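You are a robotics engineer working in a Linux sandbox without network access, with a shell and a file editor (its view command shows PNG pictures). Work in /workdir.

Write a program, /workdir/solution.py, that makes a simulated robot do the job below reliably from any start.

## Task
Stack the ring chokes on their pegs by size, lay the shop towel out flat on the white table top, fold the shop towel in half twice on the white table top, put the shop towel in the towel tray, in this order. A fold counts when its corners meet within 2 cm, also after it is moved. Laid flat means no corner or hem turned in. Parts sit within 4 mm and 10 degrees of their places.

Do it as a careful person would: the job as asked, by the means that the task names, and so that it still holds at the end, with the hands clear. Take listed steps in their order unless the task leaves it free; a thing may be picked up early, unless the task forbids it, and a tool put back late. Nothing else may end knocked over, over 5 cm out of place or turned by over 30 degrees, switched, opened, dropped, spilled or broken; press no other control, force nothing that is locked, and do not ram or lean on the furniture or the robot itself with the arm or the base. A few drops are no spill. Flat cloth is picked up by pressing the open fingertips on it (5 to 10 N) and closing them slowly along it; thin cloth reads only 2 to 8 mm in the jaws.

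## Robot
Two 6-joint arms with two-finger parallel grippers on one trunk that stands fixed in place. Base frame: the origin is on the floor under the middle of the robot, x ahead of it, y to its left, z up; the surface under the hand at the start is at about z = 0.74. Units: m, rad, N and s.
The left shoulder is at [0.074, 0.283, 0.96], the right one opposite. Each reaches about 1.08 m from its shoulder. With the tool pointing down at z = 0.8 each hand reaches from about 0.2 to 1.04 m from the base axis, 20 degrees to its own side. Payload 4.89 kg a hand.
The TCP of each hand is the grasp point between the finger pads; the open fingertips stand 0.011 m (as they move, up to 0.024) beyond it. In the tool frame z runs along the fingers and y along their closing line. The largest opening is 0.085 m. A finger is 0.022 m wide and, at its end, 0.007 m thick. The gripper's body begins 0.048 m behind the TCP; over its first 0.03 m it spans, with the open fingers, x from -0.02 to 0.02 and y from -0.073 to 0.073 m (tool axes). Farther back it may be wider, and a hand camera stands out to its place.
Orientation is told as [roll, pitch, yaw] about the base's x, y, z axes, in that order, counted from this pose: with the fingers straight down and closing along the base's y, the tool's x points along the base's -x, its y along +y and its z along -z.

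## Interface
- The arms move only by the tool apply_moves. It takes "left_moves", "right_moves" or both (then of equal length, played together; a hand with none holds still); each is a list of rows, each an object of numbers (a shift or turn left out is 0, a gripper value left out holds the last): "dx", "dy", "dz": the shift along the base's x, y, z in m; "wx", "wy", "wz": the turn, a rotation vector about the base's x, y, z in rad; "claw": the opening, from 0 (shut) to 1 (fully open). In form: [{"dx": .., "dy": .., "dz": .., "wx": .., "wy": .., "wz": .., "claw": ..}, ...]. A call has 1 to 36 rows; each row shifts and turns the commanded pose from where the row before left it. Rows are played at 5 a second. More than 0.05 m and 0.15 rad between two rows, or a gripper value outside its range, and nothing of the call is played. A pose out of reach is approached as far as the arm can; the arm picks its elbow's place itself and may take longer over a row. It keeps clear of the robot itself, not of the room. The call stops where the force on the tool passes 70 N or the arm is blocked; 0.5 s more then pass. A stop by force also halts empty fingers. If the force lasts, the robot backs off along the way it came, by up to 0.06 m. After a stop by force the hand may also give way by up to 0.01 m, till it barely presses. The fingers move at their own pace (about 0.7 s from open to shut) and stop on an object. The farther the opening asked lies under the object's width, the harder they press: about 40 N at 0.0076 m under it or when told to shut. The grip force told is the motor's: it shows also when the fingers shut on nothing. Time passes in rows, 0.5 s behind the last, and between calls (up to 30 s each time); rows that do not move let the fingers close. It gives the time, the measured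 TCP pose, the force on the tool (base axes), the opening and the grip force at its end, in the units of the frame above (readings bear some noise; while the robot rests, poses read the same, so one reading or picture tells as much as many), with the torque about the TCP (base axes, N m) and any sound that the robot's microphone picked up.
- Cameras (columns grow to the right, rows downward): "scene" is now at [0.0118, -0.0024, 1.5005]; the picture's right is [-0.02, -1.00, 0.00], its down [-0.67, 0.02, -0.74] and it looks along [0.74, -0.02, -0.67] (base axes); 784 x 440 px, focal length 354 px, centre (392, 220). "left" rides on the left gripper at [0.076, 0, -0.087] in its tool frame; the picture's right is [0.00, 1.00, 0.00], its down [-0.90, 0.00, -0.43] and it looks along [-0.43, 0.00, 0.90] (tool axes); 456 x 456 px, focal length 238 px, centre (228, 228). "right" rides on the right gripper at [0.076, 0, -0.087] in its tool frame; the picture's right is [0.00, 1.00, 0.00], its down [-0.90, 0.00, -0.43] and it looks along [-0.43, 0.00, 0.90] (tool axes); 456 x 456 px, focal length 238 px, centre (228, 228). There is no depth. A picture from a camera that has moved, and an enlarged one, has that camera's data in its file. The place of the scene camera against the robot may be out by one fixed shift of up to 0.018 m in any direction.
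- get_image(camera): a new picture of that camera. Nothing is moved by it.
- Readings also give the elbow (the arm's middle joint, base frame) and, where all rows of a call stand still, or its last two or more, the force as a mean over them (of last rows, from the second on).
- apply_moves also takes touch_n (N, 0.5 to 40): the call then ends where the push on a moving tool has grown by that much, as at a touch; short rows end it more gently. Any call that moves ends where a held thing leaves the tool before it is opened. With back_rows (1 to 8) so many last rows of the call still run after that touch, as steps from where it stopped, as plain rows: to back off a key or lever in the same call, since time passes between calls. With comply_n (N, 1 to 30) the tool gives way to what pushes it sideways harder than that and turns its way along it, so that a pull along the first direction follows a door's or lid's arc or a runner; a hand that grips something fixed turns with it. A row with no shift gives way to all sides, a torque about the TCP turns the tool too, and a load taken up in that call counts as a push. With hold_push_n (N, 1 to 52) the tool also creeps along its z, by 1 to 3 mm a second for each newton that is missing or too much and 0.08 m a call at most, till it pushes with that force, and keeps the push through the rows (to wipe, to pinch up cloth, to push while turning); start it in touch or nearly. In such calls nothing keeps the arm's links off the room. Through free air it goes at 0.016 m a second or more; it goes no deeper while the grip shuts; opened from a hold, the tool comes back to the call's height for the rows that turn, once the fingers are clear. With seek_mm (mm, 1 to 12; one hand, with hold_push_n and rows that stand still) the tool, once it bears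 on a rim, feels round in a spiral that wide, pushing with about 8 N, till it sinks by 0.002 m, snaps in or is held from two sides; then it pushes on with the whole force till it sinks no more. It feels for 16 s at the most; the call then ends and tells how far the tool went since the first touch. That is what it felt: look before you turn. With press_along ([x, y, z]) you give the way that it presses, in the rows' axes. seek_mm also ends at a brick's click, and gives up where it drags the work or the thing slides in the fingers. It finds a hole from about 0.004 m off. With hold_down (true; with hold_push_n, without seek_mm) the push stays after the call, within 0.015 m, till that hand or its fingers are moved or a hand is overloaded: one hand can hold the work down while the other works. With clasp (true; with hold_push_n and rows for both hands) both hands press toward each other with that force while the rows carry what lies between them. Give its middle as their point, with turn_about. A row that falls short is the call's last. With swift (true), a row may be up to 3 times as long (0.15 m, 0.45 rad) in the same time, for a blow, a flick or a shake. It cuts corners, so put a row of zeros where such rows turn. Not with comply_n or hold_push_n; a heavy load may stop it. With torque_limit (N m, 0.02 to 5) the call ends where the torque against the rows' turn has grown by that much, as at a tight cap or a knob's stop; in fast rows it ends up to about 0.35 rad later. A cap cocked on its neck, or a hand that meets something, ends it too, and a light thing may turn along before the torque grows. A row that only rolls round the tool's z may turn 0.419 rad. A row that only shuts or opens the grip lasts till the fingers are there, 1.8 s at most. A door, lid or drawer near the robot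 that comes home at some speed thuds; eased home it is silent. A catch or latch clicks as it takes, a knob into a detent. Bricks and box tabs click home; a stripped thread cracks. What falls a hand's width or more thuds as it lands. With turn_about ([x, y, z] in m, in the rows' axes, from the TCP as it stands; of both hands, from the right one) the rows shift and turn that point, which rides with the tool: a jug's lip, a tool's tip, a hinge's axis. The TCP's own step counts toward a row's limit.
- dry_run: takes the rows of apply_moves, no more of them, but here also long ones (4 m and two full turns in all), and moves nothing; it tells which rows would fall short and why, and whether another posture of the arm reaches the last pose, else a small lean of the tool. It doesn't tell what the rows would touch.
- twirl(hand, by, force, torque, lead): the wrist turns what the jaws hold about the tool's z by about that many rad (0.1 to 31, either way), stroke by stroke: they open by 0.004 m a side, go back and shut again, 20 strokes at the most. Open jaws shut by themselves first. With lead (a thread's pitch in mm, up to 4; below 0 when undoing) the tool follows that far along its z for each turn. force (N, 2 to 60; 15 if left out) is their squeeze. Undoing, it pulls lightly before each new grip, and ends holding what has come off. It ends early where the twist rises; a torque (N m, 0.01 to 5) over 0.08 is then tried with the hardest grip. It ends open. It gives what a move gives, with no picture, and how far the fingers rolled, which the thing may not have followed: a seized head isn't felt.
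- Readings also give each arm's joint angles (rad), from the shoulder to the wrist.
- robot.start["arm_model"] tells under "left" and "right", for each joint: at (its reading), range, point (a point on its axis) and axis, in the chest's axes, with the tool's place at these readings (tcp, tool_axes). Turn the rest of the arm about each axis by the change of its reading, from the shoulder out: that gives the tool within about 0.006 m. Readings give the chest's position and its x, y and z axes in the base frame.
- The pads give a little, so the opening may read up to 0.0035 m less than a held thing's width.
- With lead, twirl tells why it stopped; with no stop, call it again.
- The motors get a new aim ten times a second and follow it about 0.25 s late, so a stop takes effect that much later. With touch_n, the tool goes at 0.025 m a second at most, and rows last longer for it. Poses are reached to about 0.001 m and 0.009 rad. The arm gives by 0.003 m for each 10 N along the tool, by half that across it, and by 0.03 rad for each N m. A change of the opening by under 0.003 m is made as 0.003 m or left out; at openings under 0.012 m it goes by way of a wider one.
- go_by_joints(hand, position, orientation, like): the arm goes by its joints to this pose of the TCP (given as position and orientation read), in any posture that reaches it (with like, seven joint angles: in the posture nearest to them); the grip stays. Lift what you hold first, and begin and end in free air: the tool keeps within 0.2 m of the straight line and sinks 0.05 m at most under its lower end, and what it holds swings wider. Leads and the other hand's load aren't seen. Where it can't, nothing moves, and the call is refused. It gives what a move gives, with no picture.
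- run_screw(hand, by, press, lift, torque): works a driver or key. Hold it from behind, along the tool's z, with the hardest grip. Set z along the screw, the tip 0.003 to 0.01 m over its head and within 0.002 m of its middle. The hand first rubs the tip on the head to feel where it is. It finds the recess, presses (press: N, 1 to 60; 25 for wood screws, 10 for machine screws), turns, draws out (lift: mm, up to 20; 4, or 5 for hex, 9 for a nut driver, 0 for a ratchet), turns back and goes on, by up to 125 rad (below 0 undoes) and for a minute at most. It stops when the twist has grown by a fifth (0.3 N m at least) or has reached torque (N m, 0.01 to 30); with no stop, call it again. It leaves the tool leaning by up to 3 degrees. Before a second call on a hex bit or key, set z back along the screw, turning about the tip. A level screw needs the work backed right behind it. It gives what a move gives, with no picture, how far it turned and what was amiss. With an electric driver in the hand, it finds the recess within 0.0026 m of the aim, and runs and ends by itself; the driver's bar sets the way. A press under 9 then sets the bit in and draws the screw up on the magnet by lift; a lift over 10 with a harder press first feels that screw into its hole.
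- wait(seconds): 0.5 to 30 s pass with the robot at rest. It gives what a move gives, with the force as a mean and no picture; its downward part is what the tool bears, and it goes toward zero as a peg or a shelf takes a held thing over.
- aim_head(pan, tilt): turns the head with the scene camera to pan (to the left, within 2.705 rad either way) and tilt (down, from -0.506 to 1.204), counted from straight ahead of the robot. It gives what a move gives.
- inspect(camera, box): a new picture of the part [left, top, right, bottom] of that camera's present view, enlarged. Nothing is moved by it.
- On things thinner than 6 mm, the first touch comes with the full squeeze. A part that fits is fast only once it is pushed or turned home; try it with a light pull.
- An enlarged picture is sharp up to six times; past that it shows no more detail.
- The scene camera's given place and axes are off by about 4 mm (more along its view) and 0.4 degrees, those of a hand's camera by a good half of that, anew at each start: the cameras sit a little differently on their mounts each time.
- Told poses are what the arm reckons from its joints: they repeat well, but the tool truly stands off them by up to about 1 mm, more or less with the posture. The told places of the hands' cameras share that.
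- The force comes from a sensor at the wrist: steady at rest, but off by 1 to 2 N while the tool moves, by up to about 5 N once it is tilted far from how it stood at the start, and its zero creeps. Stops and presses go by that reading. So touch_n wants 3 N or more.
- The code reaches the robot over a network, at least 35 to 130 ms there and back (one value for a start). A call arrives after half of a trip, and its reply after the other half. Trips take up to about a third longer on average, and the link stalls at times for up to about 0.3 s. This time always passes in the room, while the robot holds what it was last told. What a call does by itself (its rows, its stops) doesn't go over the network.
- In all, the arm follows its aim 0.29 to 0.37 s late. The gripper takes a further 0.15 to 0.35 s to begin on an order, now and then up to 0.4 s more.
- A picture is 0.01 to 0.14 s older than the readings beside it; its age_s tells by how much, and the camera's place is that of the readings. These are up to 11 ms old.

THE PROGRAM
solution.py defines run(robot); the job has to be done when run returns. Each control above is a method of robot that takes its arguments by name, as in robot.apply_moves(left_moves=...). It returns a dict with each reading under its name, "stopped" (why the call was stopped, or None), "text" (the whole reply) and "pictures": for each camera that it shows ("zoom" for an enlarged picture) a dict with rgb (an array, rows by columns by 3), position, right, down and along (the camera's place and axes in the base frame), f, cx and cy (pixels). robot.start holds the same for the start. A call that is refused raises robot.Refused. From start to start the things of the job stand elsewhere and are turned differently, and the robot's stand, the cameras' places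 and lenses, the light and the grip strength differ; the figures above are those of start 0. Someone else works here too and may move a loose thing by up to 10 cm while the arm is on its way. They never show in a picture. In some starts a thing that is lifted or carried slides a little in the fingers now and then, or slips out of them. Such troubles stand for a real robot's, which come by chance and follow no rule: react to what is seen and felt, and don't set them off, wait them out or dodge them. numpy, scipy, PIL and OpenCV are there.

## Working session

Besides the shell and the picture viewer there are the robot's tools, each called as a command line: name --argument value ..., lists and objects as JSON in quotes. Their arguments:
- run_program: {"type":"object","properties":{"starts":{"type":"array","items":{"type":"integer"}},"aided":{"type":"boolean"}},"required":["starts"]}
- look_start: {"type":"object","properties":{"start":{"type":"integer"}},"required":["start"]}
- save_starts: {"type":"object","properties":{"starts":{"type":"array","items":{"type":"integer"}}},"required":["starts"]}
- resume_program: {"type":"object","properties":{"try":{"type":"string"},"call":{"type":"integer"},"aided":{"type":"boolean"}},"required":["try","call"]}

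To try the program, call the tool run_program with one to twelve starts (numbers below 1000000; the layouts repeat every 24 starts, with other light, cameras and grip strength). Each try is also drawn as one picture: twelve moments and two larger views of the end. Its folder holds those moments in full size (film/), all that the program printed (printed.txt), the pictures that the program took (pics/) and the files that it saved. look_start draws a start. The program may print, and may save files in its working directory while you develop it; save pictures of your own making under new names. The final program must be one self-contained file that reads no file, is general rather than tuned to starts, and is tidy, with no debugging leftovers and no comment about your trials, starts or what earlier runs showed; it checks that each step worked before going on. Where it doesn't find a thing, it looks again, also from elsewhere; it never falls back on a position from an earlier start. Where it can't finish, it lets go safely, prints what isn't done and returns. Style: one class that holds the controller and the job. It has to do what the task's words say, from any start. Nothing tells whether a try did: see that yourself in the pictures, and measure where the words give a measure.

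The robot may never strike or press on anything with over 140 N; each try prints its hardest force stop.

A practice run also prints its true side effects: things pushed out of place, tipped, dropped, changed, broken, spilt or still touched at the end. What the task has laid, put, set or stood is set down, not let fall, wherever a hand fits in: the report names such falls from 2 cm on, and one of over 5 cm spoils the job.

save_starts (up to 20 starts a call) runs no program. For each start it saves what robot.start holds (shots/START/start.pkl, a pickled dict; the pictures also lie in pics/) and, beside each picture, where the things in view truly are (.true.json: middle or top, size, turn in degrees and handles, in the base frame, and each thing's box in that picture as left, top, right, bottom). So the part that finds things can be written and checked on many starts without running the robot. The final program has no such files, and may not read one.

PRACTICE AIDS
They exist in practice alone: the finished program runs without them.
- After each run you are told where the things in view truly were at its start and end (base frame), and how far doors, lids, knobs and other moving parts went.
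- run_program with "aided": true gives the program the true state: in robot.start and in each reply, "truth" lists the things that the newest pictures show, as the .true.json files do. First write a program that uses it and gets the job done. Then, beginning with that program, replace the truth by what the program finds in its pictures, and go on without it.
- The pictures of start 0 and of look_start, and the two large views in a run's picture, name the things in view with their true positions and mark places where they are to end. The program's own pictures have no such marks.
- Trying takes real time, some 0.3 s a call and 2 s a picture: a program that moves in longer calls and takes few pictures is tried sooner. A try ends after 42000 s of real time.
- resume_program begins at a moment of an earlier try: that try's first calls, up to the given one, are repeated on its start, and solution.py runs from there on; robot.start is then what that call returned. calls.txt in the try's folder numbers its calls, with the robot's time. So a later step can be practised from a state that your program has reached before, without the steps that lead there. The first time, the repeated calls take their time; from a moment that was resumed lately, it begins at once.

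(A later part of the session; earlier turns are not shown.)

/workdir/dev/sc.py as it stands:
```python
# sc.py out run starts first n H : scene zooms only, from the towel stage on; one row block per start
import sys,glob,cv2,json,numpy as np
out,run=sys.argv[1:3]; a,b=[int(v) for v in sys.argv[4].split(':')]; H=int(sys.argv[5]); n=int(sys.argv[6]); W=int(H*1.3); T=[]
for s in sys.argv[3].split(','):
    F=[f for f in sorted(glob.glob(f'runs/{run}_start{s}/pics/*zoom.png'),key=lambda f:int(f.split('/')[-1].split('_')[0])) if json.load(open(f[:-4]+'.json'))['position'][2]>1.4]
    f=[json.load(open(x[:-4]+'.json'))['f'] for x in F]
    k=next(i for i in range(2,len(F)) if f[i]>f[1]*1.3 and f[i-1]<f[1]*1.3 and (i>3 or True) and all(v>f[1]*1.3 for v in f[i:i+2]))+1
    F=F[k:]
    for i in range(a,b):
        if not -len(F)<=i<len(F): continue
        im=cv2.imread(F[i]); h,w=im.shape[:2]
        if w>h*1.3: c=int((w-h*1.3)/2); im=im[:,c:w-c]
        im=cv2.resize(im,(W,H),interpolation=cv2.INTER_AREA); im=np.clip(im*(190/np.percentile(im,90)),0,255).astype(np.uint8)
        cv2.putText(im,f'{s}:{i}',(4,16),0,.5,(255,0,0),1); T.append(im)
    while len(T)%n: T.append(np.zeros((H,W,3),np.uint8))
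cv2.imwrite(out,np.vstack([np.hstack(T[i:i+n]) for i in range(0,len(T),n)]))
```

run_program --starts '[0,1,2,3,4,5,6,7,8,9,15,17]' --aided true

```text
start 0: the program ran to its end; ended at 342 s after 156 calls; force stops 0; side effects: none; picture: runs/018_start0/film.png
truly, at the start (base frame, m): large ring choke middle [0.66, 0.425, 0.749], turned 59.0 degrees; large ring choke middle [0.755, 0.327, 0.749], turned -101.0 degrees; large ring choke middle [0.776, 0.099, 0.749], turned -94.0 degrees; medium ring choke middle [0.668, 0.302, 0.748], turned -71.0 degrees; medium ring choke middle [0.684, 0.082, 0.748], turned -166.0 degrees; medium ring choke middle [0.979, 0.407, 0.748], turned 124.0 degrees; small ring choke middle [0.643, 0.179, 0.746], turned -84.0 degrees; small ring choke middle [0.78, 0.436, 0.746], turned -174.0 degrees; small ring choke middle [0.809, 0.217, 0.746], turned -11.0 degrees; shop towel middle [0.862, -0.163, 0.746], its own corners [[0.658, -0.142, 0.741], [0.777, -0.345, 0.741], [1.069, -0.196, 0.741], [0.963, -0.005, 0.741]], 46% lying open; white table top top [0.89, -0.13, 0.74], turned -90.0 degrees; towel tray top [0.795, -0.535, 0.744], turned -90.0 degrees
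truly, at the end (base frame, m): large ring choke middle [0.66, 0.425, 0.749], turned 59.0 degrees; large ring choke middle [0.755, 0.327, 0.749], turned -101.0 degrees; large ring choke middle [0.87, 0.478, 0.749], turned -90.0 degrees; medium ring choke middle [0.668, 0.302, 0.748], turned -71.0 degrees; medium ring choke middle [0.63, 0.36, 0.748], turned -163.0 degrees; medium ring choke middle [0.979, 0.407, 0.748], turned 124.0 degrees; small ring choke middle [0.643, 0.179, 0.746], turned -84.0 degrees; small ring choke middle [0.78, 0.436, 0.746], turned -174.0 degrees; small ring choke middle [0.809, 0.217, 0.746], turned -11.0 degrees; shop towel middle [0.743, -0.034, 0.741], its own corners [[0.569, -0.132, 0.719], [0.57, -0.135, 0.721], [0.916, -0.164, 0.741], [0.909, -0.14, 0.743]], 52% lying open; white table top top [0.89, -0.13, 0.74], turned -90.0 degrees; towel tray top [0.794, -0.538, 0.744], turned -91.0 degrees; towel tray middle [0.794, -0.538, 0.757], turned -91.0 degrees
ERR the shop towel could not be slid to the table's edge

start 1: the program ran to its end; ended at 437 s after 200 calls; force stops 0; side effects: towel tray was pushed out of place; picture: runs/018_start1/film.png
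truly, at the start (base frame, m): large ring choke middle [0.63, 0.366, 0.749], turned -155.0 degrees; large ring choke middle [0.758, 0.3, 0.749], turned -113.0 degrees; large ring choke middle [0.874, 0.083, 0.749], turned 127.0 degrees; medium ring choke middle [0.66, 0.263, 0.748], turned 169.0 degrees; medium ring choke middle [0.788, 0.036, 0.748], turned -74.0 degrees; medium ring choke middle [0.912, 0.418, 0.748], turned 142.0 degrees; small ring choke middle [0.708, 0.035, 0.746], turned -167.0 degrees; small ring choke middle [0.785, 0.432, 0.746], turned 108.0 degrees; small ring choke middle [0.762, 0.222, 0.746], turned -146.0 degrees; shop towel middle [0.813, -0.123, 0.747], its own corners [[0.66, 0.015, 0.741], [0.637, -0.218, 0.741], [0.959, -0.277, 0.741], [0.988, -0.056, 0.741]], 45% lying open; white table top top [0.89, -0.13, 0.74], turned -90.0 degrees; towel tray top [0.795, -0.535, 0.744], turned -90.0 degrees
truly, at the end (base frame, m): large ring choke middle [0.63, 0.366, 0.749], turned -155.0 degrees; large ring choke middle [0.758, 0.3, 0.749], turned -113.0 degrees; large ring choke middle [0.63, 0.481, 0.749], turned 126.0 degrees; medium ring choke middle [0.66, 0.263, 0.748], turned 169.0 degrees; medium ring choke middle [0.87, 0.48, 0.748], turned -74.0 degrees; medium ring choke middle [0.912, 0.418, 0.748], turned 142.0 degrees; small ring choke middle [0.69, 0.42, 0.746], turned -166.0 degrees; small ring choke middle [0.785, 0.432, 0.746], turned 108.0 degrees; small ring choke middle [0.762, 0.222, 0.746], turned -146.0 degrees; shop towel middle [0.807, -0.215, 0.748], its own corners [[0.903, -0.321, 0.747], [0.884, -0.335, 0.747], [0.885, -0.333, 0.745], [0.9, -0.3, 0.745]], 28% lying open; white table top top [0.89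, -0.13, 0.74], turned -90.0 degrees; towel tray top [0.797, -0.221, 0.744], turned -91.0 degrees; towel tray middle [0.797, -0.221, 0.757], turned -91.0 degrees
ERR the towel tray could not be slid to its place

start 2: the program ran to its end; ended at 391 s after 176 calls; force stops 0; side effects: none; picture: runs/018_start2/film.png
truly, at the start (base frame, m): large ring choke middle [0.67, 0.418, 0.749], turned -149.0 degrees; large ring choke middle [0.725, 0.254, 0.749], turned -30.0 degrees; large ring choke middle [0.836, 0.14, 0.749], turned -113.0 degrees; medium ring choke middle [0.663, 0.341, 0.748], turned 97.0 degrees; medium ring choke middle [0.78, 0.046, 0.748], turned -114.0 degrees; medium ring choke middle [0.827, 0.349, 0.748], turned 35.0 degrees; small ring choke middle [0.633, 0.065, 0.746], turned -54.0 degrees; small ring choke middle [0.818, 0.426, 0.746], turned 112.0 degrees; small ring choke middle [0.76, 0.177, 0.746], turned -42.0 degrees; shop towel middle [0.798, -0.127, 0.746], its own corners [[0.622, -0.022, 0.741], [0.644, -0.256, 0.741], [0.972, -0.247, 0.742], [0.957, -0.028, 0.741]], 45% lying open; white table top top [0.89, -0.13, 0.74], turned -90.0 degrees; towel tray top [0.795, -0.535, 0.744], turned -90.0 degrees; towel tray middle [0.795, -0.535, 0.757], turned -90.0 degrees
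truly, at the end (base frame, m): large ring choke middle [0.67, 0.418, 0.749], turned -149.0 degrees; large ring choke middle [0.725, 0.254, 0.749], turned -30.0 degrees; large ring choke middle [0.629, 0.481, 0.749], turned -111.0 degrees; medium ring choke middle [0.663, 0.341, 0.748], turned 97.0 degrees; medium ring choke middle [0.75, 0.48, 0.748], turned -115.0 degrees; medium ring choke middle [0.827, 0.349, 0.748], turned 35.0 degrees; small ring choke middle [0.87, 0.481, 0.746], turned -54.0 degrees; small ring choke middle [0.818, 0.426, 0.746], turned 112.0 degrees; small ring choke middle [0.76, 0.177, 0.746], turned -42.0 degrees; shop towel middle [0.746, -0.037, 0.742], its own corners [[0.568, -0.138, 0.728], [0.57, -0.142, 0.73], [0.918, -0.167, 0.741], [0.911, -0.136, 0.743]], 53% lying open; white table top top [0.89, -0.13, 0.74], turned -90.0 degrees; towel tray top [0.794, -0.54, 0.744], turned -91.0 degrees; towel tray middle [0.794, -0.54, 0.757], turned -91.0 degrees
ERR the shop towel could not be slid to the table's edge

start 3: the program ran to its end; ended at 341 s after 159 calls; force stops 0; side effects: none; picture: runs/018_start3/film.png
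truly, at the start (base frame, m): large ring choke middle [0.65, 0.452, 0.749], turned 166.0 degrees; large ring choke middle [0.82, 0.327, 0.749], turned -83.0 degrees; large ring choke middle [0.739, 0.07, 0.749], turned -51.0 degrees; medium ring choke middle [0.647, 0.37, 0.748], turned -44.0 degrees; medium ring choke middle [0.746, 0.186, 0.748], turned -67.0 degrees; medium ring choke middle [0.829, 0.411, 0.748], turned 34.0 degrees; small ring choke middle [0.651, 0.132, 0.746], turned -77.0 degrees; small ring choke middle [0.737, 0.292, 0.746], turned -118.0 degrees; small ring choke middle [0.814, 0.231, 0.746], turned -66.0 degrees; shop towel middle [0.901, -0.111, 0.746], its own corners [[0.751, 0.03, 0.741], [0.721, -0.201, 0.741], [1.046, -0.26, 0.741], [1.077, -0.047, 0.741]], 45% lying open; white table top top [0.89, -0.13, 0.74], turned -90.0 degrees; towel tray top [0.795, -0.535, 0.744], turned -90.0 degrees
truly, at the end (base frame, m): large ring choke middle [0.65, 0.452, 0.749], turned 166.0 degrees; large ring choke middle [0.82, 0.327, 0.749], turned -83.0 degrees; large ring choke middle [0.751, 0.48, 0.749], turned -54.0 degrees; medium ring choke middle [0.647, 0.37, 0.748], turned -44.0 degrees; medium ring choke middle [0.746, 0.186, 0.748], turned -67.0 degrees; medium ring choke middle [0.829, 0.411, 0.748], turned 34.0 degrees; small ring choke middle [0.871, 0.48, 0.746], turned -79.0 degrees; small ring choke middle [0.737, 0.292, 0.746], turned -118.0 degrees; small ring choke middle [0.814, 0.231, 0.746], turned -66.0 degrees; shop towel middle [0.743, -0.038, 0.741], its own corners [[0.568, -0.15, 0.724], [0.574, -0.124, 0.717], [0.912, -0.159, 0.741], [0.915, -0.155, 0.742]], 51% lying open; white table top top [0.89,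 -0.13, 0.74], turned -90.0 degrees; towel tray top [0.793, -0.54, 0.744], turned -91.0 degrees; towel tray middle [0.793, -0.54, 0.757], turned -91.0 degrees
ERR the shop towel could not be slid to the table's edge

start 4: the program ran to its end; ended at 430 s after 192 calls; force stops 0; side effects: none; picture: runs/018_start4/film.png
truly, at the start (base frame, m): large ring choke middle [0.645, 0.464, 0.749], turned -91.0 degrees; large ring choke middle [0.804, 0.404, 0.749], turned 80.0 degrees; large ring choke middle [0.718, 0.059, 0.749], turned -81.0 degrees; medium ring choke middle [0.73, 0.287, 0.748], turned -63.0 degrees; medium ring choke middle [0.845, 0.065, 0.748], turned -87.0 degrees; medium ring choke middle [1.008, 0.353, 0.748], turned 151.0 degrees; small ring choke middle [0.792, 0.152, 0.746], turned -79.0 degrees; small ring choke middle [0.828, 0.323, 0.746], turned 46.0 degrees; small ring choke middle [0.776, 0.222, 0.746], turned -97.0 degrees; shop towel middle [0.836, -0.093, 0.746], its own corners [[0.644, -0.02, 0.741], [0.707, -0.248, 0.741], [1.028, -0.18, 0.741], [0.975, 0.033, 0.741]], 46% lying open; white table top top [0.89, -0.13, 0.74], turned -90.0 degrees; towel tray top [0.795, -0.535, 0.744], turned -90.0 degrees; towel tray middle [0.795, -0.535, 0.757], turned -90.0 degrees
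truly, at the end (base frame, m): large ring choke middle [0.645, 0.464, 0.749], turned -91.0 degrees; large ring choke middle [0.804, 0.404, 0.749], turned 80.0 degrees; large ring choke middle [0.75, 0.48, 0.749], turned -83.0 degrees; medium ring choke middle [0.73, 0.287, 0.748], turned -63.0 degrees; medium ring choke middle [0.871, 0.48, 0.748], turned -90.0 degrees; medium ring choke middle [1.008, 0.353, 0.748], turned 151.0 degrees; small ring choke middle [0.93, 0.419, 0.746], turned -81.0 degrees; small ring choke middle [0.828, 0.323, 0.746], turned 46.0 degrees; small ring choke middle [0.776, 0.222, 0.746], turned -97.0 degrees; shop towel middle [0.831, -0.52, 0.752], its own corners [[0.731, -0.431, 0.759], [0.737, -0.427, 0.757], [0.719, -0.419, 0.745], [0.725, -0.451, 0.747]], 29% lying open; white table top top [0.89, -0.13, 0.74], turned -90.0 degrees; towel tray top [0.797, -0.539, 0.744], turned -90.0 degrees; towel tray middle [0.797, -0.539, 0.757], turned -90.0 degrees

start 5: the program ran to its end; ended at 447 s after 199 calls; force stops 0; side effects: none; picture: runs/018_start5/film.png
truly, at the start (base frame, m): large ring choke middle [0.659, 0.383, 0.749], turned -88.0 degrees; large ring choke middle [0.747, 0.268, 0.749], turned -85.0 degrees; large ring choke middle [0.819, 0.127, 0.749], turned -131.0 degrees; medium ring choke middle [0.65, 0.274, 0.748], turned -107.0 degrees; medium ring choke middle [0.723, 0.09, 0.748], turned 102.0 degrees; medium ring choke middle [0.829, 0.376, 0.748], turned 36.0 degrees; small ring choke middle [0.647, 0.165, 0.746], turned 93.0 degrees; small ring choke middle [0.753, 0.394, 0.746], turned 5.0 degrees; small ring choke middle [0.844, 0.305, 0.746], turned -35.0 degrees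; shop towel middle [0.848, -0.108, 0.747], its own corners [[0.674, 0.0, 0.741], [0.693, -0.236, 0.741], [1.019, -0.232, 0.743], [1.008, -0.011, 0.741]], 45% lying open; white table top top [0.89, -0.13, 0.74], turned -90.0 degrees; towel tray top [0.795, -0.535, 0.744], turned -90.0 degrees
truly, at the end (base frame, m): large ring choke middle [0.659, 0.383, 0.749], turned -88.0 degrees; large ring choke middle [0.747, 0.268, 0.749], turned -85.0 degrees; large ring choke middle [0.63, 0.48, 0.749], turned -128.0 degrees; medium ring choke middle [0.65, 0.274, 0.748], turned -107.0 degrees; medium ring choke middle [0.751, 0.479, 0.748], turned 100.0 degrees; medium ring choke middle [0.829, 0.376, 0.748], turned 36.0 degrees; small ring choke middle [0.871, 0.48, 0.746], turned 88.0 degrees; small ring choke middle [0.753, 0.394, 0.746], turned 5.0 degrees; small ring choke middle [0.844, 0.305, 0.746], turned -35.0 degrees; shop towel middle [0.793, -0.527, 0.748], its own corners [[0.884, -0.64, 0.746], [0.879, -0.64, 0.748], [0.876, -0.639, 0.745], [0.879, -0.621, 0.745]], 27% lying open; white table top top [0.89, -0.13, 0.74], turned -90.0 degrees; towel tray top [0.797, -0.535, 0.744], turned -90.0 degrees; towel tray middle [0.797, -0.535, 0.757], turned -90.0 degrees

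start 6: the program ran to its end; ended at 348 s after 162 calls; force stops 0; side effects: none; picture: runs/018_start6/film.png
truly, at the start (base frame, m): large ring choke middle [0.653, 0.364, 0.749], turned 96.0 degrees; large ring choke middle [0.754, 0.308, 0.749], turned 64.0 degrees; large ring choke middle [0.9, 0.084, 0.749], turned -156.0 degrees; medium ring choke middle [0.655, 0.26, 0.748], turned -96.0 degrees; medium ring choke middle [0.749, 0.108, 0.748], turned -80.0 degrees; medium ring choke middle [0.883, 0.42, 0.748], turned 32.0 degrees; small ring choke middle [0.685, 0.093, 0.746], turned -154.0 degrees; small ring choke middle [0.724, 0.41, 0.746], turned 85.0 degrees; small ring choke middle [0.803, 0.183, 0.746], turned -65.0 degrees; shop towel middle [0.85, -0.111, 0.746], its own corners [[0.681, 0.006, 0.741], [0.689, -0.232, 0.741], [1.016, -0.24, 0.741], [1.014, -0.023, 0.741]], 45% lying open; white table top top [0.89, -0.13, 0.74], turned -90.0 degrees; towel tray top [0.795, -0.535, 0.744], turned -90.0 degrees
truly, at the end (base frame, m): large ring choke middle [0.653, 0.364, 0.749], turned 96.0 degrees; large ring choke middle [0.754, 0.308, 0.749], turned 64.0 degrees; large ring choke middle [0.63, 0.48, 0.749], turned -158.0 degrees; medium ring choke middle [0.655, 0.26, 0.748], turned -96.0 degrees; medium ring choke middle [0.75, 0.478, 0.748], turned -82.0 degrees; medium ring choke middle [0.883, 0.42, 0.748], turned 32.0 degrees; small ring choke middle [0.931, 0.48, 0.746], turned -156.0 degrees; small ring choke middle [0.724, 0.41, 0.746], turned 85.0 degrees; small ring choke middle [0.803, 0.183, 0.746], turned -65.0 degrees; shop towel middle [0.743, -0.04, 0.741], its own corners [[0.569, -0.141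, 0.728], [0.571, -0.151, 0.73], [0.919, -0.166, 0.741], [0.915, -0.138, 0.743]], 53% lying open; white table top top [0.89, -0.13, 0.74], turned -90.0 degrees; towel tray top [0.794, -0.54, 0.744], turned -91.0 degrees; towel tray middle [0.794, -0.54, 0.757], turned -91.0 degrees
ERR the shop towel could not be slid to the table's edge

start 7: the program ran to its end; ended at 339 s after 154 calls; force stops 0; side effects: none; picture: runs/018_start7/film.png
truly, at the start (base frame, m): large ring choke middle [0.656, 0.341, 0.749], turned -97.0 degrees; large ring choke middle [0.825, 0.204, 0.749], turned -165.0 degrees; large ring choke middle [0.836, 0.093, 0.749], turned 21.0 degrees; medium ring choke middle [0.66, 0.259, 0.748], turned 176.0 degrees; medium ring choke middle [0.677, 0.019, 0.748], turned -119.0 degrees; medium ring choke middle [0.886, 0.408, 0.748], turned -111.0 degrees; small ring choke middle [0.665, 0.131, 0.746], turned -150.0 degrees; small ring choke middle [0.736, 0.322, 0.746], turned -117.0 degrees; small ring choke middle [0.829, 0.316, 0.746], turned 40.0 degrees; shop towel middle [0.796, -0.106, 0.746], its own corners [[0.601, -0.043, 0.741], [0.675, -0.267, 0.741], [0.992, -0.183, 0.741], [0.928, 0.026, 0.741]], 46% lying open; white table top top [0.89, -0.13, 0.74], turned -90.0 degrees; towel tray top [0.795, -0.535, 0.744], turned -90.0 degrees
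truly, at the end (base frame, m): large ring choke middle [0.656, 0.341, 0.749], turned -97.0 degrees; large ring choke middle [0.825, 0.204, 0.749], turned -165.0 degrees; large ring choke middle [0.63, 0.479, 0.749], turned 22.0 degrees; medium ring choke middle [0.66, 0.259, 0.748], turned 176.0 degrees; medium ring choke middle [0.751, 0.48, 0.748], turned -123.0 degrees; medium ring choke middle [0.886, 0.408, 0.748], turned -111.0 degrees; small ring choke middle [0.868, 0.479, 0.746], turned -152.0 degrees; small ring choke middle [0.736, 0.322, 0.746], turned -117.0 degrees; small ring choke middle [0.829, 0.316, 0.746], turned 40.0 degrees; shop towel middle [0.75, -0.037, 0.742], its own corners [[0.568, -0.139, 0.735], [0.579, -0.144, 0.738], [0.923, -0.162, 0.741], [0.917, -0.145, 0.743]], 52% lying open; white table top top [0.89, -0.13, 0.74], turned -90.0 degrees; towel tray top [0.793, -0.54, 0.744], turned -91.0 degrees; towel tray middle [0.793, -0.54, 0.757], turned -91.0 degrees
ERR the shop towel could not be slid to the table's edge

start 8: the program ran to its end; ended at 376 s after 178 calls; force stops 0; side effects: none; picture: runs/018_start8/film.png
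truly, at the start (base frame, m): large ring choke middle [0.728, 0.455, 0.749], turned 13.0 degrees; large ring choke middle [0.705, 0.231, 0.749], turned -48.0 degrees; large ring choke middle [0.743, 0.03, 0.749], turned -52.0 degrees; medium ring choke middle [0.622, 0.201, 0.748], turned 9.0 degrees; medium ring choke middle [0.825, 0.13, 0.748], turned -72.0 degrees; medium ring choke middle [0.832, 0.31, 0.748], turned -9.0 degrees; small ring choke middle [0.711, 0.111, 0.746], turned 103.0 degrees; small ring choke middle [0.681, 0.367, 0.746], turned -5.0 degrees; small ring choke middle [0.828, 0.239, 0.746], turned 20.0 degrees; shop towel middle [0.877, -0.164, 0.746], its own corners [[0.681, -0.103, 0.741], [0.758, -0.327, 0.741], [1.074, -0.239, 0.742], [1.007, -0.031, 0.741]], 45% lying open; white table top top [0.89, -0.13, 0.74], turned -90.0 degrees; towel tray top [0.795, -0.535, 0.744], turned -90.0 degrees
truly, at the end (base frame, m): large ring choke middle [0.76, 0.394, 0.749], turned 11.0 degrees; large ring choke middle [0.705, 0.231, 0.749], turned -48.0 degrees; large ring choke middle [0.63, 0.48, 0.749], turned -54.0 degrees; medium ring choke middle [0.622, 0.201, 0.748], turned 9.0 degrees; medium ring choke middle [0.81, 0.48, 0.748], turned -72.0 degrees; medium ring choke middle [0.832, 0.31, 0.748], turned -9.0 degrees; small ring choke middle [0.93, 0.479, 0.746], turned 102.0 degrees; small ring choke middle [0.681, 0.367, 0.746], turned -5.0 degrees; small ring choke middle [0.828, 0.239, 0.746], turned 20.0 degrees; shop towel middle [0.748, -0.039, 0.742], its own corners [[0.568, -0.144, 0.738], [0.572, -0.141, 0.737], [0.919, -0.166, 0.741], [0.917, -0.148, 0.743]], 52% lying open; white table top top [0.89, -0.13, 0.74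], turned -90.0 degrees; towel tray top [0.794, -0.537, 0.744], turned -90.0 degrees; towel tray middle [0.794, -0.537, 0.757], turned -90.0 degrees
ERR the shop towel could not be slid to the table's edge

start 9: the program ran to its end; ended at 463 s after 200 calls; force stops 0; side effects: towel tray was pushed out of place; picture: runs/018_start9/film.png
truly, at the start (base frame, m): large ring choke middle [0.674, 0.416, 0.749], turned -27.0 degrees; large ring choke middle [0.78, 0.309, 0.749], turned 155.0 degrees; large ring choke middle [0.864, 0.106, 0.749], turned -104.0 degrees; medium ring choke middle [0.7, 0.319, 0.748], turned -95.0 degrees; medium ring choke middle [0.779, 0.178, 0.748], turned -88.0 degrees; medium ring choke middle [0.944, 0.416, 0.748], turned -73.0 degrees; small ring choke middle [0.665, 0.049, 0.746], turned 4.0 degrees; small ring choke middle [0.771, 0.377, 0.746], turned -180.0 degrees; small ring choke middle [0.856, 0.253, 0.746], turned -158.0 degrees; shop towel middle [0.821, -0.153, 0.746], its own corners [[0.628, -0.082, 0.741], [0.694, -0.309, 0.741], [1.013, -0.237, 0.741], [0.958, -0.026, 0.741]], 46% lying open; white table top top [0.89, -0.13, 0.74], turned -90.0 degrees; towel tray top [0.795, -0.535, 0.744], turned -90.0 degrees; towel tray middle [0.795, -0.535, 0.757], turned -90.0 degrees
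truly, at the end (base frame, m): large ring choke middle [0.674, 0.416, 0.749], turned -27.0 degrees; large ring choke middle [0.78, 0.309, 0.749], turned 155.0 degrees; large ring choke middle [0.629, 0.481, 0.749], turned -106.0 degrees; medium ring choke middle [0.7, 0.319, 0.748], turned -95.0 degrees; medium ring choke middle [0.779, 0.178, 0.748], turned -88.0 degrees; medium ring choke middle [0.944, 0.416, 0.748], turned -73.0 degrees; small ring choke middle [0.75, 0.479, 0.746], turned 6.0 degrees; small ring choke middle [0.771, 0.377, 0.746], turned -180.0 degrees; small ring choke middle [0.856, 0.253, 0.746], turned -158.0 degrees; shop towel middle [0.709, -0.504, 0.749], its own corners [[0.821, -0.594, 0.746], [0.814, -0.596, 0.748], [0.819, -0.588, 0.745], [0.823, -0.557, 0.745]], 27% lying open; white table top top [0.89, -0.13, 0.74], turned -90.0 degrees; towel tray top [0.706, -0.485, 0.744], turned -78.0 degrees; towel tray middle [0.706, -0.485, 0.757], turned -78.0 degrees
ERR the towel tray could not be slid to its place

start 15: the program ran to its end; ended at 463 s after 205 calls; force stops 0; side effects: none; picture: runs/018_start15/film.png
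truly, at the start (base frame, m): large ring choke middle [0.63, 0.386, 0.749], turned 142.0 degrees; large ring choke middle [0.733, 0.307, 0.749], turned -81.0 degrees; large ring choke middle [0.849, 0.12, 0.749], turned 40.0 degrees; medium ring choke middle [0.659, 0.205, 0.748], turned -84.0 degrees; medium ring choke middle [0.739, 0.163, 0.748], turned -3.0 degrees; medium ring choke middle [0.821, 0.431, 0.748], turned 166.0 degrees; small ring choke middle [0.752, 0.222, 0.746], turned -163.0 degrees; small ring choke middle [0.812, 0.333, 0.746], turned 66.0 degrees; small ring choke middle [0.83, 0.228, 0.746], turned -131.0 degrees; shop towel middle [0.82, -0.121, 0.746], its own corners [[0.638, -0.027, 0.741], [0.675, -0.26, 0.741], [1.002, -0.222, 0.741], [0.972, -0.012, 0.741]], 45% lying open; white table top top [0.89, -0.08, 0.74], turned -90.0 degrees; towel tray top [0.795, -0.485, 0.744], turned -90.0 degrees
truly, at the end (base frame, m): large ring choke middle [0.63, 0.386, 0.749], turned 142.0 degrees; large ring choke middle [0.733, 0.307, 0.749], turned -81.0 degrees; large ring choke middle [0.631, 0.53, 0.749], turned 42.0 degrees; medium ring choke middle [0.75, 0.53, 0.748], turned -91.0 degrees; medium ring choke middle [0.87, 0.53, 0.748], turned -4.0 degrees; medium ring choke middle [0.821, 0.431, 0.748], turned 166.0 degrees; small ring choke middle [0.691, 0.468, 0.746], turned -162.0 degrees; small ring choke middle [0.812, 0.333, 0.746], turned 66.0 degrees; small ring choke middle [0.83, 0.228, 0.746], turned -131.0 degrees; shop towel middle [0.834, -0.468, 0.751], its own corners [[0.729, -0.376, 0.757], [0.739, -0.376, 0.753], [0.72, -0.378, 0.745], [0.726, -0.395, 0.747]], 28% lying open; white table top top [0.89, -0.08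, 0.74], turned -90.0 degrees; towel tray top [0.793, -0.488, 0.744], turned -90.0 degrees; towel tray middle [0.793, -0.488, 0.757], turned -90.0 degrees

start 17: the program ran to its end; ended at 479 s after 212 calls; force stops 0; side effects: towel tray was pushed out of place; picture: runs/018_start17/film.png
truly, at the start (base frame, m): large ring choke middle [0.667, 0.414, 0.749], turned -118.0 degrees; large ring choke middle [0.743, 0.325, 0.749], turned 116.0 degrees; large ring choke middle [0.918, 0.111, 0.749], turned 22.0 degrees; medium ring choke middle [0.641, 0.277, 0.748], turned -89.0 degrees; medium ring choke middle [0.79, 0.149, 0.748], turned -34.0 degrees; medium ring choke middle [0.822, 0.387, 0.748], turned 89.0 degrees; small ring choke middle [0.681, 0.114, 0.746], turned 159.0 degrees; small ring choke middle [0.822, 0.468, 0.746], turned -58.0 degrees; small ring choke middle [0.747, 0.233, 0.746], turned -76.0 degrees; shop towel middle [0.841, -0.034, 0.746], its own corners [[0.659, 0.06, 0.741], [0.696, -0.173, 0.741], [1.022, -0.143, 0.741], [0.993, 0.075, 0.741]], 46% lying open; white table top top [0.89, -0.08, 0.74], turned -90.0 degrees; towel tray top [0.795, -0.485, 0.744], turned -90.0 degrees; towel tray middle [0.795, -0.485, 0.757], turned -90.0 degrees
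truly, at the end (base frame, m): large ring choke middle [0.667, 0.414, 0.749], turned -118.0 degrees; large ring choke middle [0.743, 0.325, 0.749], turned 116.0 degrees; large ring choke middle [0.629, 0.53, 0.749], turned 20.0 degrees; medium ring choke middle [0.641, 0.277, 0.748], turned -89.0 degrees; medium ring choke middle [0.749, 0.531, 0.748], turned -34.0 degrees; medium ring choke middle [0.822, 0.387, 0.748], turned 89.0 degrees; small ring choke middle [0.87, 0.529, 0.746], turned 163.0 degrees; small ring choke middle [0.822, 0.468, 0.746], turned -58.0 degrees; small ring choke middle [0.747, 0.233, 0.746], turned -76.0 degrees; shop towel middle [0.802, -0.307, 0.755], its own corners [[0.702, -0.184, 0.777], [0.749, -0.439, 0.745], [0.705, -0.44, 0.745], [0.71, -0.199, 0.745]], 30% lying open; white table top top [0.89, -0.08, 0.74], turned -90.0 degrees; towel tray top [0.799, -0.335, 0.744], turned -100.0 degrees
ERR the towel tray could not be slid to its place
```

```bash
cd /workdir; for s in 0 1 2 3 4 5 6 7 8 9 15 17; do echo "== $s"; grep -E "^(F1|T1|F2|T2|IN|END|FLAT|ERR|\{|  shape|  put)" runs/018_start$s/log.txt | sed -E 's/true-seen.*//' | cut -c1-150; done
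```

```text
== 0
{'spin': 1}
  shape [ -95. -121. -112. -123.] 0.476 [9. 4. 0. 1.] 33 open 0.46 
  shape [  59. -110.   70. -106.] 0.935 [5. 3. 4. 7.] 19 open 0.92 
  shape [ 2.  5.  4. -2.] 1.027 [5. 3. 1. 3.] 15 open 1.0 
FLAT t224 n101  open 1.0 maxgap 589 [[586,-272,741],[1045,-259,748],[1048,94,741],[589,79,745]]
F1 t263 n119  open 0.53 maxgap 357 [[1026,-259,744],[1035,-254,747],[1039,98,741],[1017,92,743]] top 0.761
T1 t285 n128  open 0.52 maxgap 359 [[601,-191,744],[607,-201,748],[960,-206,741],[953,-182,743]] top 0.76
ERR the shop towel could not be slid to the table's edge
== 1
{'spin': 0, 'over3': 0.026}
  shape [ -99. -119. -117. -124.] 0.457 [9. 0. 0. 0.] 32 open 0.45 
  shape [  54. -103.   75. -104.] 0.939 [6. 3. 1. 9.] 21 open 0.92 
  shape [ 1.  2.  0. -2.] 1.021 [1. 7. 3. 1.] 14 open 1.0 
FLAT t217 n102  open 1.0 maxgap 587 [[632,-311,741],[1088,-275,745],[1075,74,741],[617,40,745]]
F1 t256 n120  open 0.53 maxgap 354 [[1021,-263,753],[1036,-261,744],[1045,90,741],[1018,87,743]] top 0.763
T1 t276 n129  open 0.53 maxgap 357 [[606,-198,752],[609,-213,743],[962,-217,741],[958,-186,743]] top 0.759
F2 t328 n154  open 0.27 maxgap 32 [[923,-155,744],[911,-165,747],[924,-165,741],[920,-134,743]] top 0.763
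T2 t346 n161  open 0.29 maxgap 32 [[791,-38,744],[779,-49,747],[793,-48,741],[788,-18,743]] top 0.763
IN t412 n188  open 0.28 maxgap 38 [[903,-321,747],[884,-335,747],[885,-333,745],[900,-300,745]] top 0.77
ERR the towel tray could not be slid to its place
== 2
{'spin': 1, 'flip': 1, 'rise1': 0.012, 'rise2': 0.012}
  shape [ -98. -121. -116. -126.] 0.456 [8. 1. 1. 1.] 32 open 0.45 
  shape [  36. -110.   67. -101.] 0.902 [ 5.  3.  3. 10.] 24 open 0.91 
  shape [-4. -0. -0. -3.] 1.0 [3. 3. 0. 3.] 15 open 1.0 
FLAT t257 n114  open 1.0 maxgap 587 [[590,-269,741],[1050,-257,745],[1050,96,741],[591,82,746]]
F1 t310 n139  open 0.53 maxgap 354 [[1025,-259,744],[1034,-258,745],[1038,95,741],[1007,87,743]] top 0.759
T1 t332 n148  open 0.54 maxgap 357 [[600,-194,744],[603,-203,745],[957,-201,741],[949,-171,743]] top 0.759
ERR the shop towel could not be slid to the table's edge
== 3
{'spin': 0, 'over3': 0.026, 'flip': 1, 'rise2': 0.012}
  shape [ -95. -122. -115. -119.] 0.463 [9. 5. 1. 0.] 34 open 0.45 
  shape [  59. -102.   74. -104.] 0.943 [6. 3. 3. 9.] 23 open 0.93 
  shape [ 4.  1.  4. -6.] 1.031 [1. 5. 2. 1.] 13 open 1.0 
FLAT t225 n104  open 1.0 maxgap 589 [[589,-277,741],[1049,-254,743],[1043,99,741],[586,74,746]]
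F1 t263 n122  open 0.52 maxgap 356 [[1050,-247,742],[1029,-250,741],[1055,101,741],[1051,105,742]] top 0.759
T1 t285 n131  open 0.52 maxgap 356 [[607,-217,742],[604,-197,741],[957,-208,741],[960,-204,742]] top 0.758
ERR the shop towel could not be slid to the table's edge
== 4
{'spin': 1, 'over3': 0.02, 'rise2': 0.02}
  shape [ -93. -119. -113. -121.] 0.47 [8. 1. 1. 2.] 33 open 0.46 
  shape [  58. -107.   72. -105.] 0.937 [5. 2. 2. 9.] 22 open 0.93 
  shape [ 1. -2.  3.  2.] 1.027 [2. 6. 4. 2.] 14 open 1.0 
FLAT t212 n99  open 1.0 maxgap 589 [[603,-287,741],[1060,-258,742],[1051,95,741],[591,64,744]]
F1 t250 n117  open 0.53 maxgap 353 [[1021,-267,743],[1032,-266,741],[1049,85,741],[1021,85,743]] top 0.762
T1 t270 n126  open 0.54 maxgap 355 [[604,-195,743],[606,-206,741],[958,-218,741],[957,-186,743]] top 0.759
F2 t320 n151  open 0.28 maxgap 33 [[919,-152,743],[916,-159,744],[925,-164,741],[924,-131,743]] top 0.765
T2 t350 n159  open 0.29 maxgap 33 [[627,181,743],[631,188,744],[622,194,741],[622,161,742]] top 0.765
IN t415 n186  open 0.3 maxgap 32 [[730,-101,760],[737,-98,758],[718,-91,745],[724,-122,746]] top 0.793
END t430 n192  open 0.29 maxgap 33 [[731,-431,759],[737,-427,757],[719,-419,745],[725,-451,747]] top 0.793
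== 5
{'spin': 0, 'over3': 0.032, 'rise1': 0.012, 'rise2': 0.012}
  shape [ -93. -118. -113. -122.] 0.464 [9. 0. 1. 1.] 34 open 0.45 
  shape [  55. -108.   71. -103.] 0.933 [ 6.  3.  3. 10.] 23 open 0.92 
  shape [2. 3. 4. 1.] 1.02 [5. 2. 0. 3.] 16 open 1.0 
FLAT t234 n107  open 1.0 maxgap 589 [[589,-272,741],[1050,-261,746],[1051,93,741],[590,80,744]]
F1 t273 n125  open 0.52 maxgap 352 [[1043,-261,746],[1040,-261,744],[1037,91,741],[1019,88,743]] top 0.758
T1 t294 n134  open 0.52 maxgap 354 [[605,-201,745],[605,-199,743],[959,-205,741],[956,-186,743]] top 0.758
F2 t332 n152  open 0.27 maxgap 19 [[920,-155,743],[916,-152,745],[926,-156,741],[922,-137,743]] top 0.776
T2 t351 n159  open 0.27 maxgap 19 [[788,-39,743],[784,-37,745],[794,-40,741],[789,-22,743]] top 0.776
IN t431 n193  open 0.27 maxgap 20 [[879,-326,746],[875,-326,748],[871,-324,745],[874,-307,745]] top 0.764
END t447 n199  open 0.27 maxgap 20 [[884,-640,746],[879,-640,748],[876,-639,745],[879,-621,745]] top 0.764
== 6
{'spin': 1, 'over3': 0.02, 'stroke': 0.02, 'rise2': 0.012}
  shape [ -93. -121. -116. -125.] 0.456 [9. 0. 1. 0.] 33 open 0.45 
  shape [  52. -111.   71. -104.] 0.924 [6. 3. 3. 8.] 24 open 0.93 
  shape [-3. -3. -2. -2.] 1.0 [0. 6. 0. 2.] 16 open 1.0 
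FLAT t234 n107  open 1.0 maxgap 586 [[609,-296,741],[1065,-263,744],[1051,88,741],[592,55,745]]
F1 t272 n125  open 0.53 maxgap 353 [[1016,-267,743],[1031,-265,744],[1047,84,741],[1023,86,742]] top 0.763
T1 t293 n134  open 0.53 maxgap 356 [[597,-187,743],[600,-203,744],[952,-208,741],[950,-181,742]] top 0.76
ERR the shop towel could not be slid to the table's edge
== 7
{'spin': 0, 'over3': 0.022, 'stroke': 0.02}
  shape [ -92. -116. -110. -120.] 0.479 [9. 1. 1. 2.] 32 open 0.46 
  shape [  63. -105.   77. -101.] 0.956 [5. 2. 0. 9.] 22 open 0.92 
  shape [7. 9. 7. 1.] 1.048 [3. 5. 1. 2.] 15 open 1.0 
FLAT t222 n99  open 1.0 maxgap 589 [[588,-276,741],[1049,-257,745],[1046,95,741],[587,75,745]]
F1 t260 n117  open 0.52 maxgap 357 [[1033,-262,744],[1038,-257,745],[1040,95,741],[1023,88,743]] top 0.758
T1 t282 n126  open 0.53 maxgap 359 [[607,-197,746],[614,-204,746],[966,-206,741],[958,-189,743]] top 0.757
ERR the shop towel could not be slid to the table's edge
== 8
{'spin': 1, 'deep': 0.006, 'rise2': 0.012}
  shape [ -95. -120. -115. -125.] 0.466 [8. 2. 1. 1.] 32 open 0.45 
  shape [  55. -110.   69. -107.] 0.925 [ 6.  3.  2. 10.] 20 open 0.93 
  shape [-4.  5.  0. -0.] 1.013 [5. 4. 0. 2.] 14 open 1.0 
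FLAT t235 n109  open 1.0 maxgap 589 [[591,-275,741],[1048,-258,750],[1051,93,741],[591,75,744]]
F1 t299 n141  open 0.52 maxgap 351 [[1027,-257,749],[1027,-255,748],[1044,94,741],[1028,91,743]] top 0.759
T1 t320 n150  open 0.52 maxgap 354 [[603,-197,750],[605,-197,749],[957,-199,741],[953,-181,743]] top 0.758
ERR the shop towel could not be slid to the table's edge
== 9
{'spin': 0, 'over3': 0.026, 'deep': 0.006, 'rise2': 0.02}
  shape [ -94. -120. -113. -124.] 0.468 [9. 3. 1. 3.] 33 open 0.46 
  shape [  57. -109.   70. -106.] 0.93 [6. 2. 3. 9.] 19 open 0.92 
  shape [-2.  2.  2.  1.] 1.02 [3. 3. 3. 3.] 14 open 1.0 
FLAT t227 n102  open 1.0 maxgap 590 [[589,-274,741],[1046,-260,747],[1052,91,741],[592,76,745]]
F1 t279 n127  open 0.53 maxgap 354 [[1028,-263,746],[1031,-259,747],[1041,91,741],[1019,86,743]] top 0.759
T1 t301 n136  open 0.52 maxgap 356 [[604,-191,747],[609,-194,748],[960,-205,741],[955,-181,743]] top 0.758
F2 t339 n154  open 0.28 maxgap 28 [[923,-161,743],[917,-164,743],[935,-163,741],[929,-139,743]] top 0.763
T2 t358 n161  open 0.27 maxgap 28 [[776,-47,743],[770,-50,743],[788,-49,741],[783,-25,743]] top 0.778
IN t425 n188  open 0.28 maxgap 38 [[873,-342,746],[871,-344,746],[874,-336,745],[887,-309,745]] top 0.765
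ERR the towel tray could not be slid to its place
== 15
{'spin': 1, 'rise2': 0.012, 'stretch': 0.007}
  shape [ -94. -120. -111. -119.] 0.473 [8. 0. 1. 1.] 34 open 0.45 
  shape [  59. -103.   72. -100.] 0.95 [6. 2. 4. 9.] 22 open 0.92 
  shape [3. 8. 8. 2.] 1.046 [0. 6. 1. 0.] 15 open 1.0 
FLAT t242 n112  open 1.0 maxgap 589 [[587,-223,741],[1046,-206,746],[1045,148,741],[586,128,745]]
F1 t280 n130  open 0.52 maxgap 356 [[1033,-207,745],[1035,-205,745],[1038,149,741],[1022,146,743]] top 0.758
T1 t302 n139  open 0.53 maxgap 359 [[604,-155,746],[608,-157,746],[963,-148,741],[958,-132,743]] top 0.758
F2 t354 n164  open 0.27 maxgap 21 [[927,-143,742],[921,-142,744],[934,-141,741],[930,-123,743]] top 0.771
T2 t384 n172  open 0.26 maxgap 19 [[616,180,743],[622,179,744],[609,178,741],[615,161,743]] top 0.771
IN t448 n199  open 0.28 maxgap 24 [[731,-108,757],[741,-108,754],[722,-110,745],[727,-127,747]] top 0.789
END t463 n205  open 0.28 maxgap 23 [[729,-376,757],[739,-376,753],[720,-378,745],[726,-395,747]] top 0.789
== 17
{'spin': 0, 'over3': 0.03, 'flip': 1, 'rise2': 0.012, 'stretch': 0.007}
  shape [ -93. -121. -115. -119.] 0.466 [9. 0. 1. 0.] 33 open 0.46 
  shape [  58. -106.   73. -104.] 0.936 [6. 2. 3. 9.] 23 open 0.93 
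  shape [ 3.  3.  5. -2.] 1.028 [5. 3. 1. 1.] 15 open 1.0 
FLAT t234 n107  open 1.0 maxgap 588 [[590,-218,741],[1049,-204,746],[1049,149,741],[589,134,745]]
F1 t286 n132  open 0.54 maxgap 354 [[1025,-204,745],[1033,-204,746],[1038,150,741],[1014,149,743]] top 0.76
T1 t308 n141  open 0.54 maxgap 355 [[607,-145,745],[608,-153,747],[962,-151,741],[960,-124,743]] top 0.758
F2 t360 n166  open 0.28 maxgap 30 [[920,-133,743],[916,-136,743],[931,-137,741],[930,-110,743]] top 0.762
T2 t379 n173  open 0.29 maxgap 29 [[779,-45,743],[774,-48,743],[790,-49,741],[789,-23,743]] top 0.763
IN t444 n200  open 0.31 maxgap 272 [[693,-61,793],[757,-325,745],[714,-331,745],[693,-85,769]] top 0.793
ERR the towel tray could not be slid to its place
```

```bash
cd /workdir; cut -c1-230 runs/018_start5/log.txt; python3 dev/sc.py dev/v.png 018 5 0:42 200 7
```

```text
{'spin': 0, 'over3': 0.032, 'rise1': 0.012, 'rise2': 0.012}
  felt 0.5903 0.5913 [ 0.1 -2.6  1. ]
edge 0.59125 [ 0.799 -0.535] [0.151 0.129] t85 n43  201.4306299686432
  shape [ -93. -118. -113. -122.] 0.464 [9. 0. 1. 1.] 34 open 0.45 true-seen [[-14,-24,0],[-3,-5,0],[-16,-1,2],[-15,-14,0]]
  ends [ 677.    4.  691. -211.] open 0.45 true-seen [[-13,-24,0],[-2,-5,0],[-17,-1,2],[-15,-15,0]]
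  press t96 n49 l:w0.0 [712,3,742] lean0.01 r:w0.0 [726,-205,742] lean0.01 [4.7, 4.3]
  slid t99 n50 l:w0.0 [611,46,742] lean0.01 r:w0.0 [612,-161,742] lean0.00 None
  ends [ 583.   49.  570. -154.] open 0.47 true-seen [[-15,-23,0],[14,-15,-1],[-9,8,0],[-26,-39,0]]
  press t111 n56 l:w0.0 [618,44,742] lean0.00 r:w0.0 [605,-156,742] lean0.00 [5.6, 5.0]
  slid t112 n57 l:w0.0 [612,46,742] lean0.00 r:w0.0 [611,-154,742] lean0.00 None
  ends [ 572.   47.  574. -156.] open 0.47 true-seen [[-13,-25,-4],[8,-13,0],[-9,9,0],[-24,-41,0]]
  take t128 n64 l:w3.2 [594,47,748] lean0.95 r:w2.1 [593,-156,748] lean0.95 open 0.47 maxgap 422 [[571,43,737],[590,-189,741],[914,-203,741],[913,-46,741]]
  taut 0.3844 2.6 -0.1
  laid t153 n73 l:w2.7 [968,80,749] lean0.21 r:w2.1 [967,-302,745] lean0.00 open 0.89 maxgap 527 [[963,73,767],[967,-330,765],[641,-344,742],[647,27,743]]
  shape [  55. -108.   71. -103.] 0.933 [ 6.  3.  3. 10.] 23 open 0.92 true-seen [[7,-33,2],[-3,-2,0],[1,-3,0],[1,-31,8]]
  press t169 n80 l:w0.0 [659,42,746] lean0.42 r:w0.0 [972,-304,744] lean0.27 [4.8, 5.1]
  slid t177 n81 l:w0.0 [990,-8,745] lean0.43 r:w0.0 [629,-303,744] lean0.28 None
  ends [ 604.  -11.  614. -316.] open 0.92 true-seen [[0,1,0],[-2,-2,0],[-32,-6,7],[-47,-11,3]]
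  press t190 n87 l:w0.0 [639,-10,741] lean0.00 r:w0.0 [648,-315,742] lean0.00 [4.9, 3.5]
  slid t192 n88 l:w0.0 [611,50,742] lean0.01 r:w0.0 [612,-256,742] lean0.01 None
  ends [ 578.   48.  572. -257.] open 0.92 true-seen [[0,2,0],[3,-4,-9],[-32,-5,6],[-49,-8,3]]
  take t207 n95 l:w2.1 [593,49,748] lean0.95 r:w2.1 [594,-257,748] lean0.95 open 0.92 maxgap 541 [[962,-313,747],[575,-280,732],[580,70,741],[949,35,744]]
  taut 0.3202 1.8 0.0
  laid t226 n103 l:w2.1 [1032,80,753] lean0.51 r:w2.1 [1032,-240,750] lean0.27 open 0.97 maxgap 577 [[589,-272,741],[1027,-261,766],[1031,99,757],[590,80,744]]
  shape [2. 3. 4. 1.] 1.02 [5. 2. 0. 3.] 16 open 1.0 true-seen [[0,1,3],[-5,-1,0],[-4,-3,5],[2,-1,0]]
FLAT t234 n107  open 1.0 maxgap 589 [[589,-272,741],[1050,-261,746],[1051,93,741],[590,80,744]]
  ends [ 590.   60.  592. -251.] open 1.0 true-seen [[-2,1,3],[-5,-1,0],[-4,-3,5],[1,-1,0]]
  press t242 n111 l:w0.0 [626,60,741] lean0.00 r:w0.0 [627,-251,741] lean0.00 [5.2, 3.2]
  slid t244 n112 l:w0.0 [612,60,741] lean0.01 r:w0.0 [612,-251,741] lean0.01 None
  ends [ 580.   59.  573. -246.] open 1.0 true-seen [[-5,0,3],[1,-5,-6],[-5,-4,5],[2,-1,0]]
  take t259 n119 l:w2.1 [594,59,748] lean0.95 r:w2.1 [594,-246,747] lean0.95 open 1.0 maxgap 588 [[574,-271,735],[1035,-263,746],[1037,91,741],[576,79,744]]
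  plan [ 455.  467.  998.   70. 1011. -239.  581.   79.  573. -266. 1040. -259. 1035.   92.   -1.]
  over t264 n121 l:w2.1 [998,69,754] lean0.36 r:w2.1 [1011,-238,753] lean0.18 open 0.52 maxgap 353 [[1007,-261,773],[1039,-261,747],[1037,91,741],[995,87,761]]
F1 t273 n125  open 0.52 maxgap 352 [[1043,-261,746],[1040,-261,744],[1037,91,741],[1019,88,743]] top 0.758
  press t281 n128 l:w0.0 [841,61,744] lean0.21 r:w0.0 [1005,-224,743] lean0.18 [5.4, 4.7]
  slid t289 n129 l:w0.0 [932,-9,743] lean0.21 r:w0.0 [641,-164,744] lean0.18 None
T1 t294 n134  open 0.52 maxgap 354 [[605,-201,745],[605,-199,743],[959,-205,741],[956,-186,743]] top 0.758
  ends [ 611.    4.  602. -179.] open 0.52 true-seen [[-9,-223,2],[-2,0,2],[3,-4,0],[-28,-213,2]]
  press t302 n138 l:w0.0 [647,2,742] lean0.00 r:w0.0 [637,-181,743] lean0.01 [4.3, 5.1]
  slid t304 n139 l:w0.0 [612,49,742] lean0.00 r:w0.0 [613,-133,742] lean0.01 None
  ends [ 569.   50.  572. -133.] open 0.53 true-seen [[5,-224,-3],[2,-1,-3],[3,-3,0],[-27,-214,2]]
  take t320 n146 l:w2.7 [594,50,748] lean0.95 r:w2.7 [593,-133,748] lean0.96 open 0.53 maxgap 349 [[576,-156,739],[577,-154,738],[925,-156,741],[922,-137,743]]
  plan [ 347.  347.  891.   53.  891. -134.  572.   70.  575. -153.  922. -153.  949.   77.   -1.]
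  over t324 n148 l:w2.7 [890,54,754] lean0.00 r:w2.7 [890,-134,754] lean0.00 open 0.27 maxgap 38 [[891,-154,771],[889,-153,770],[926,-155,741],[923,-137,743]]
F2 t332 n152  open 0.27 maxgap 19 [[920,-155,743],[916,-152,745],[926,-156,741],[922,-137,743]] top 0.776
  press t341 n155 r:w85.3 [844,-38,731] lean0.00 [4.4]
  slid t345 n156 r:w85.3 [701,70,730] lean0.01 None
T2 t351 n159  open 0.27 maxgap 19 [[788,-39,743],[784,-37,745],[794,-40,741],[789,-22,743]] top 0.776
  ends [607. 158. 614. -37.] open 0.27 true-seen [[174,-200,2],[166,20,4],[0,-1,2],[-1,-214,2]]
  press t360 n163 l:w0.0 [654,159,743] lean0.00 r:w0.0 [661,-35,744] lean0.00 [4.8, 4.9]
  slid t362 n164 l:w0.0 [608,157,743] lean0.00 r:w0.0 [609,-37,744] lean0.00 None
  ends [552. 150. 558. -36.] open 0.27 true-seen [[183,-198,2],[170,12,4],[-1,-1,2],[-7,-214,2]]
  press t375 n170 l:w0.0 [599,152,743] lean0.01 r:w0.0 [604,-34,744] lean0.00 [3.6, 4.9]
  slid t376 n171 l:w0.0 [608,150,743] lean0.00 r:w0.0 [607,-35,744] lean0.00 None
  ends [561. 152. 562. -37.] open 0.26 true-seen [[175,-205,2],[168,9,4],[-1,-1,2],[-13,-213,2]]
  tray [ 797. -541.  151.  130.  -19.] [0.793, -0.542, 0.757] -91.0
  tray [ 797. -218.  151.  132.    0.] [0.794, -0.22, 0.744] -91.0
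  take t408 n183 l:w4.4 [593,153,748] lean0.95 r:w4.8 [592,-37,748] lean0.95 open 0.26 maxgap 19 [[739,-50,743],[734,-48,745],[744,-51,741],[741,-32,743]]
  hang t417 n187 l:w4.0 [913,-121,961] lean0.58 r:w4.4 [913,-314,961] lean0.56 open 0.07 maxgap 20 [[915,-323,812],[917,-322,824],[911,-326,806],[918,-307,809]]
  over t423 n189 l:w4.0 [756,-122,759] lean0.41 r:w4.4 [756,-314,759] lean0.41 open 0.21 maxgap 19 [[876,-330,746],[872,-330,748],[869,-328,745],[873,-311,745]]
IN t431 n193  open 0.27 maxgap 20 [[879,-326,746],[875,-326,748],[871,-324,745],[874,-307,745]] top 0.764
  tray [ 797. -218.  151.  132.    0.] [0.794, -0.22, 0.744] -91.0
  tray [ 872. -534.  128.   80.    0.] [0.797, -0.535, 0.757] -90.0
END t447 n199  open 0.27 maxgap 20 [[884,-640,746],[879,-640,748],[876,-639,745],[879,-621,745]] top 0.764
end 446.8 3452.1496257781982 199
```

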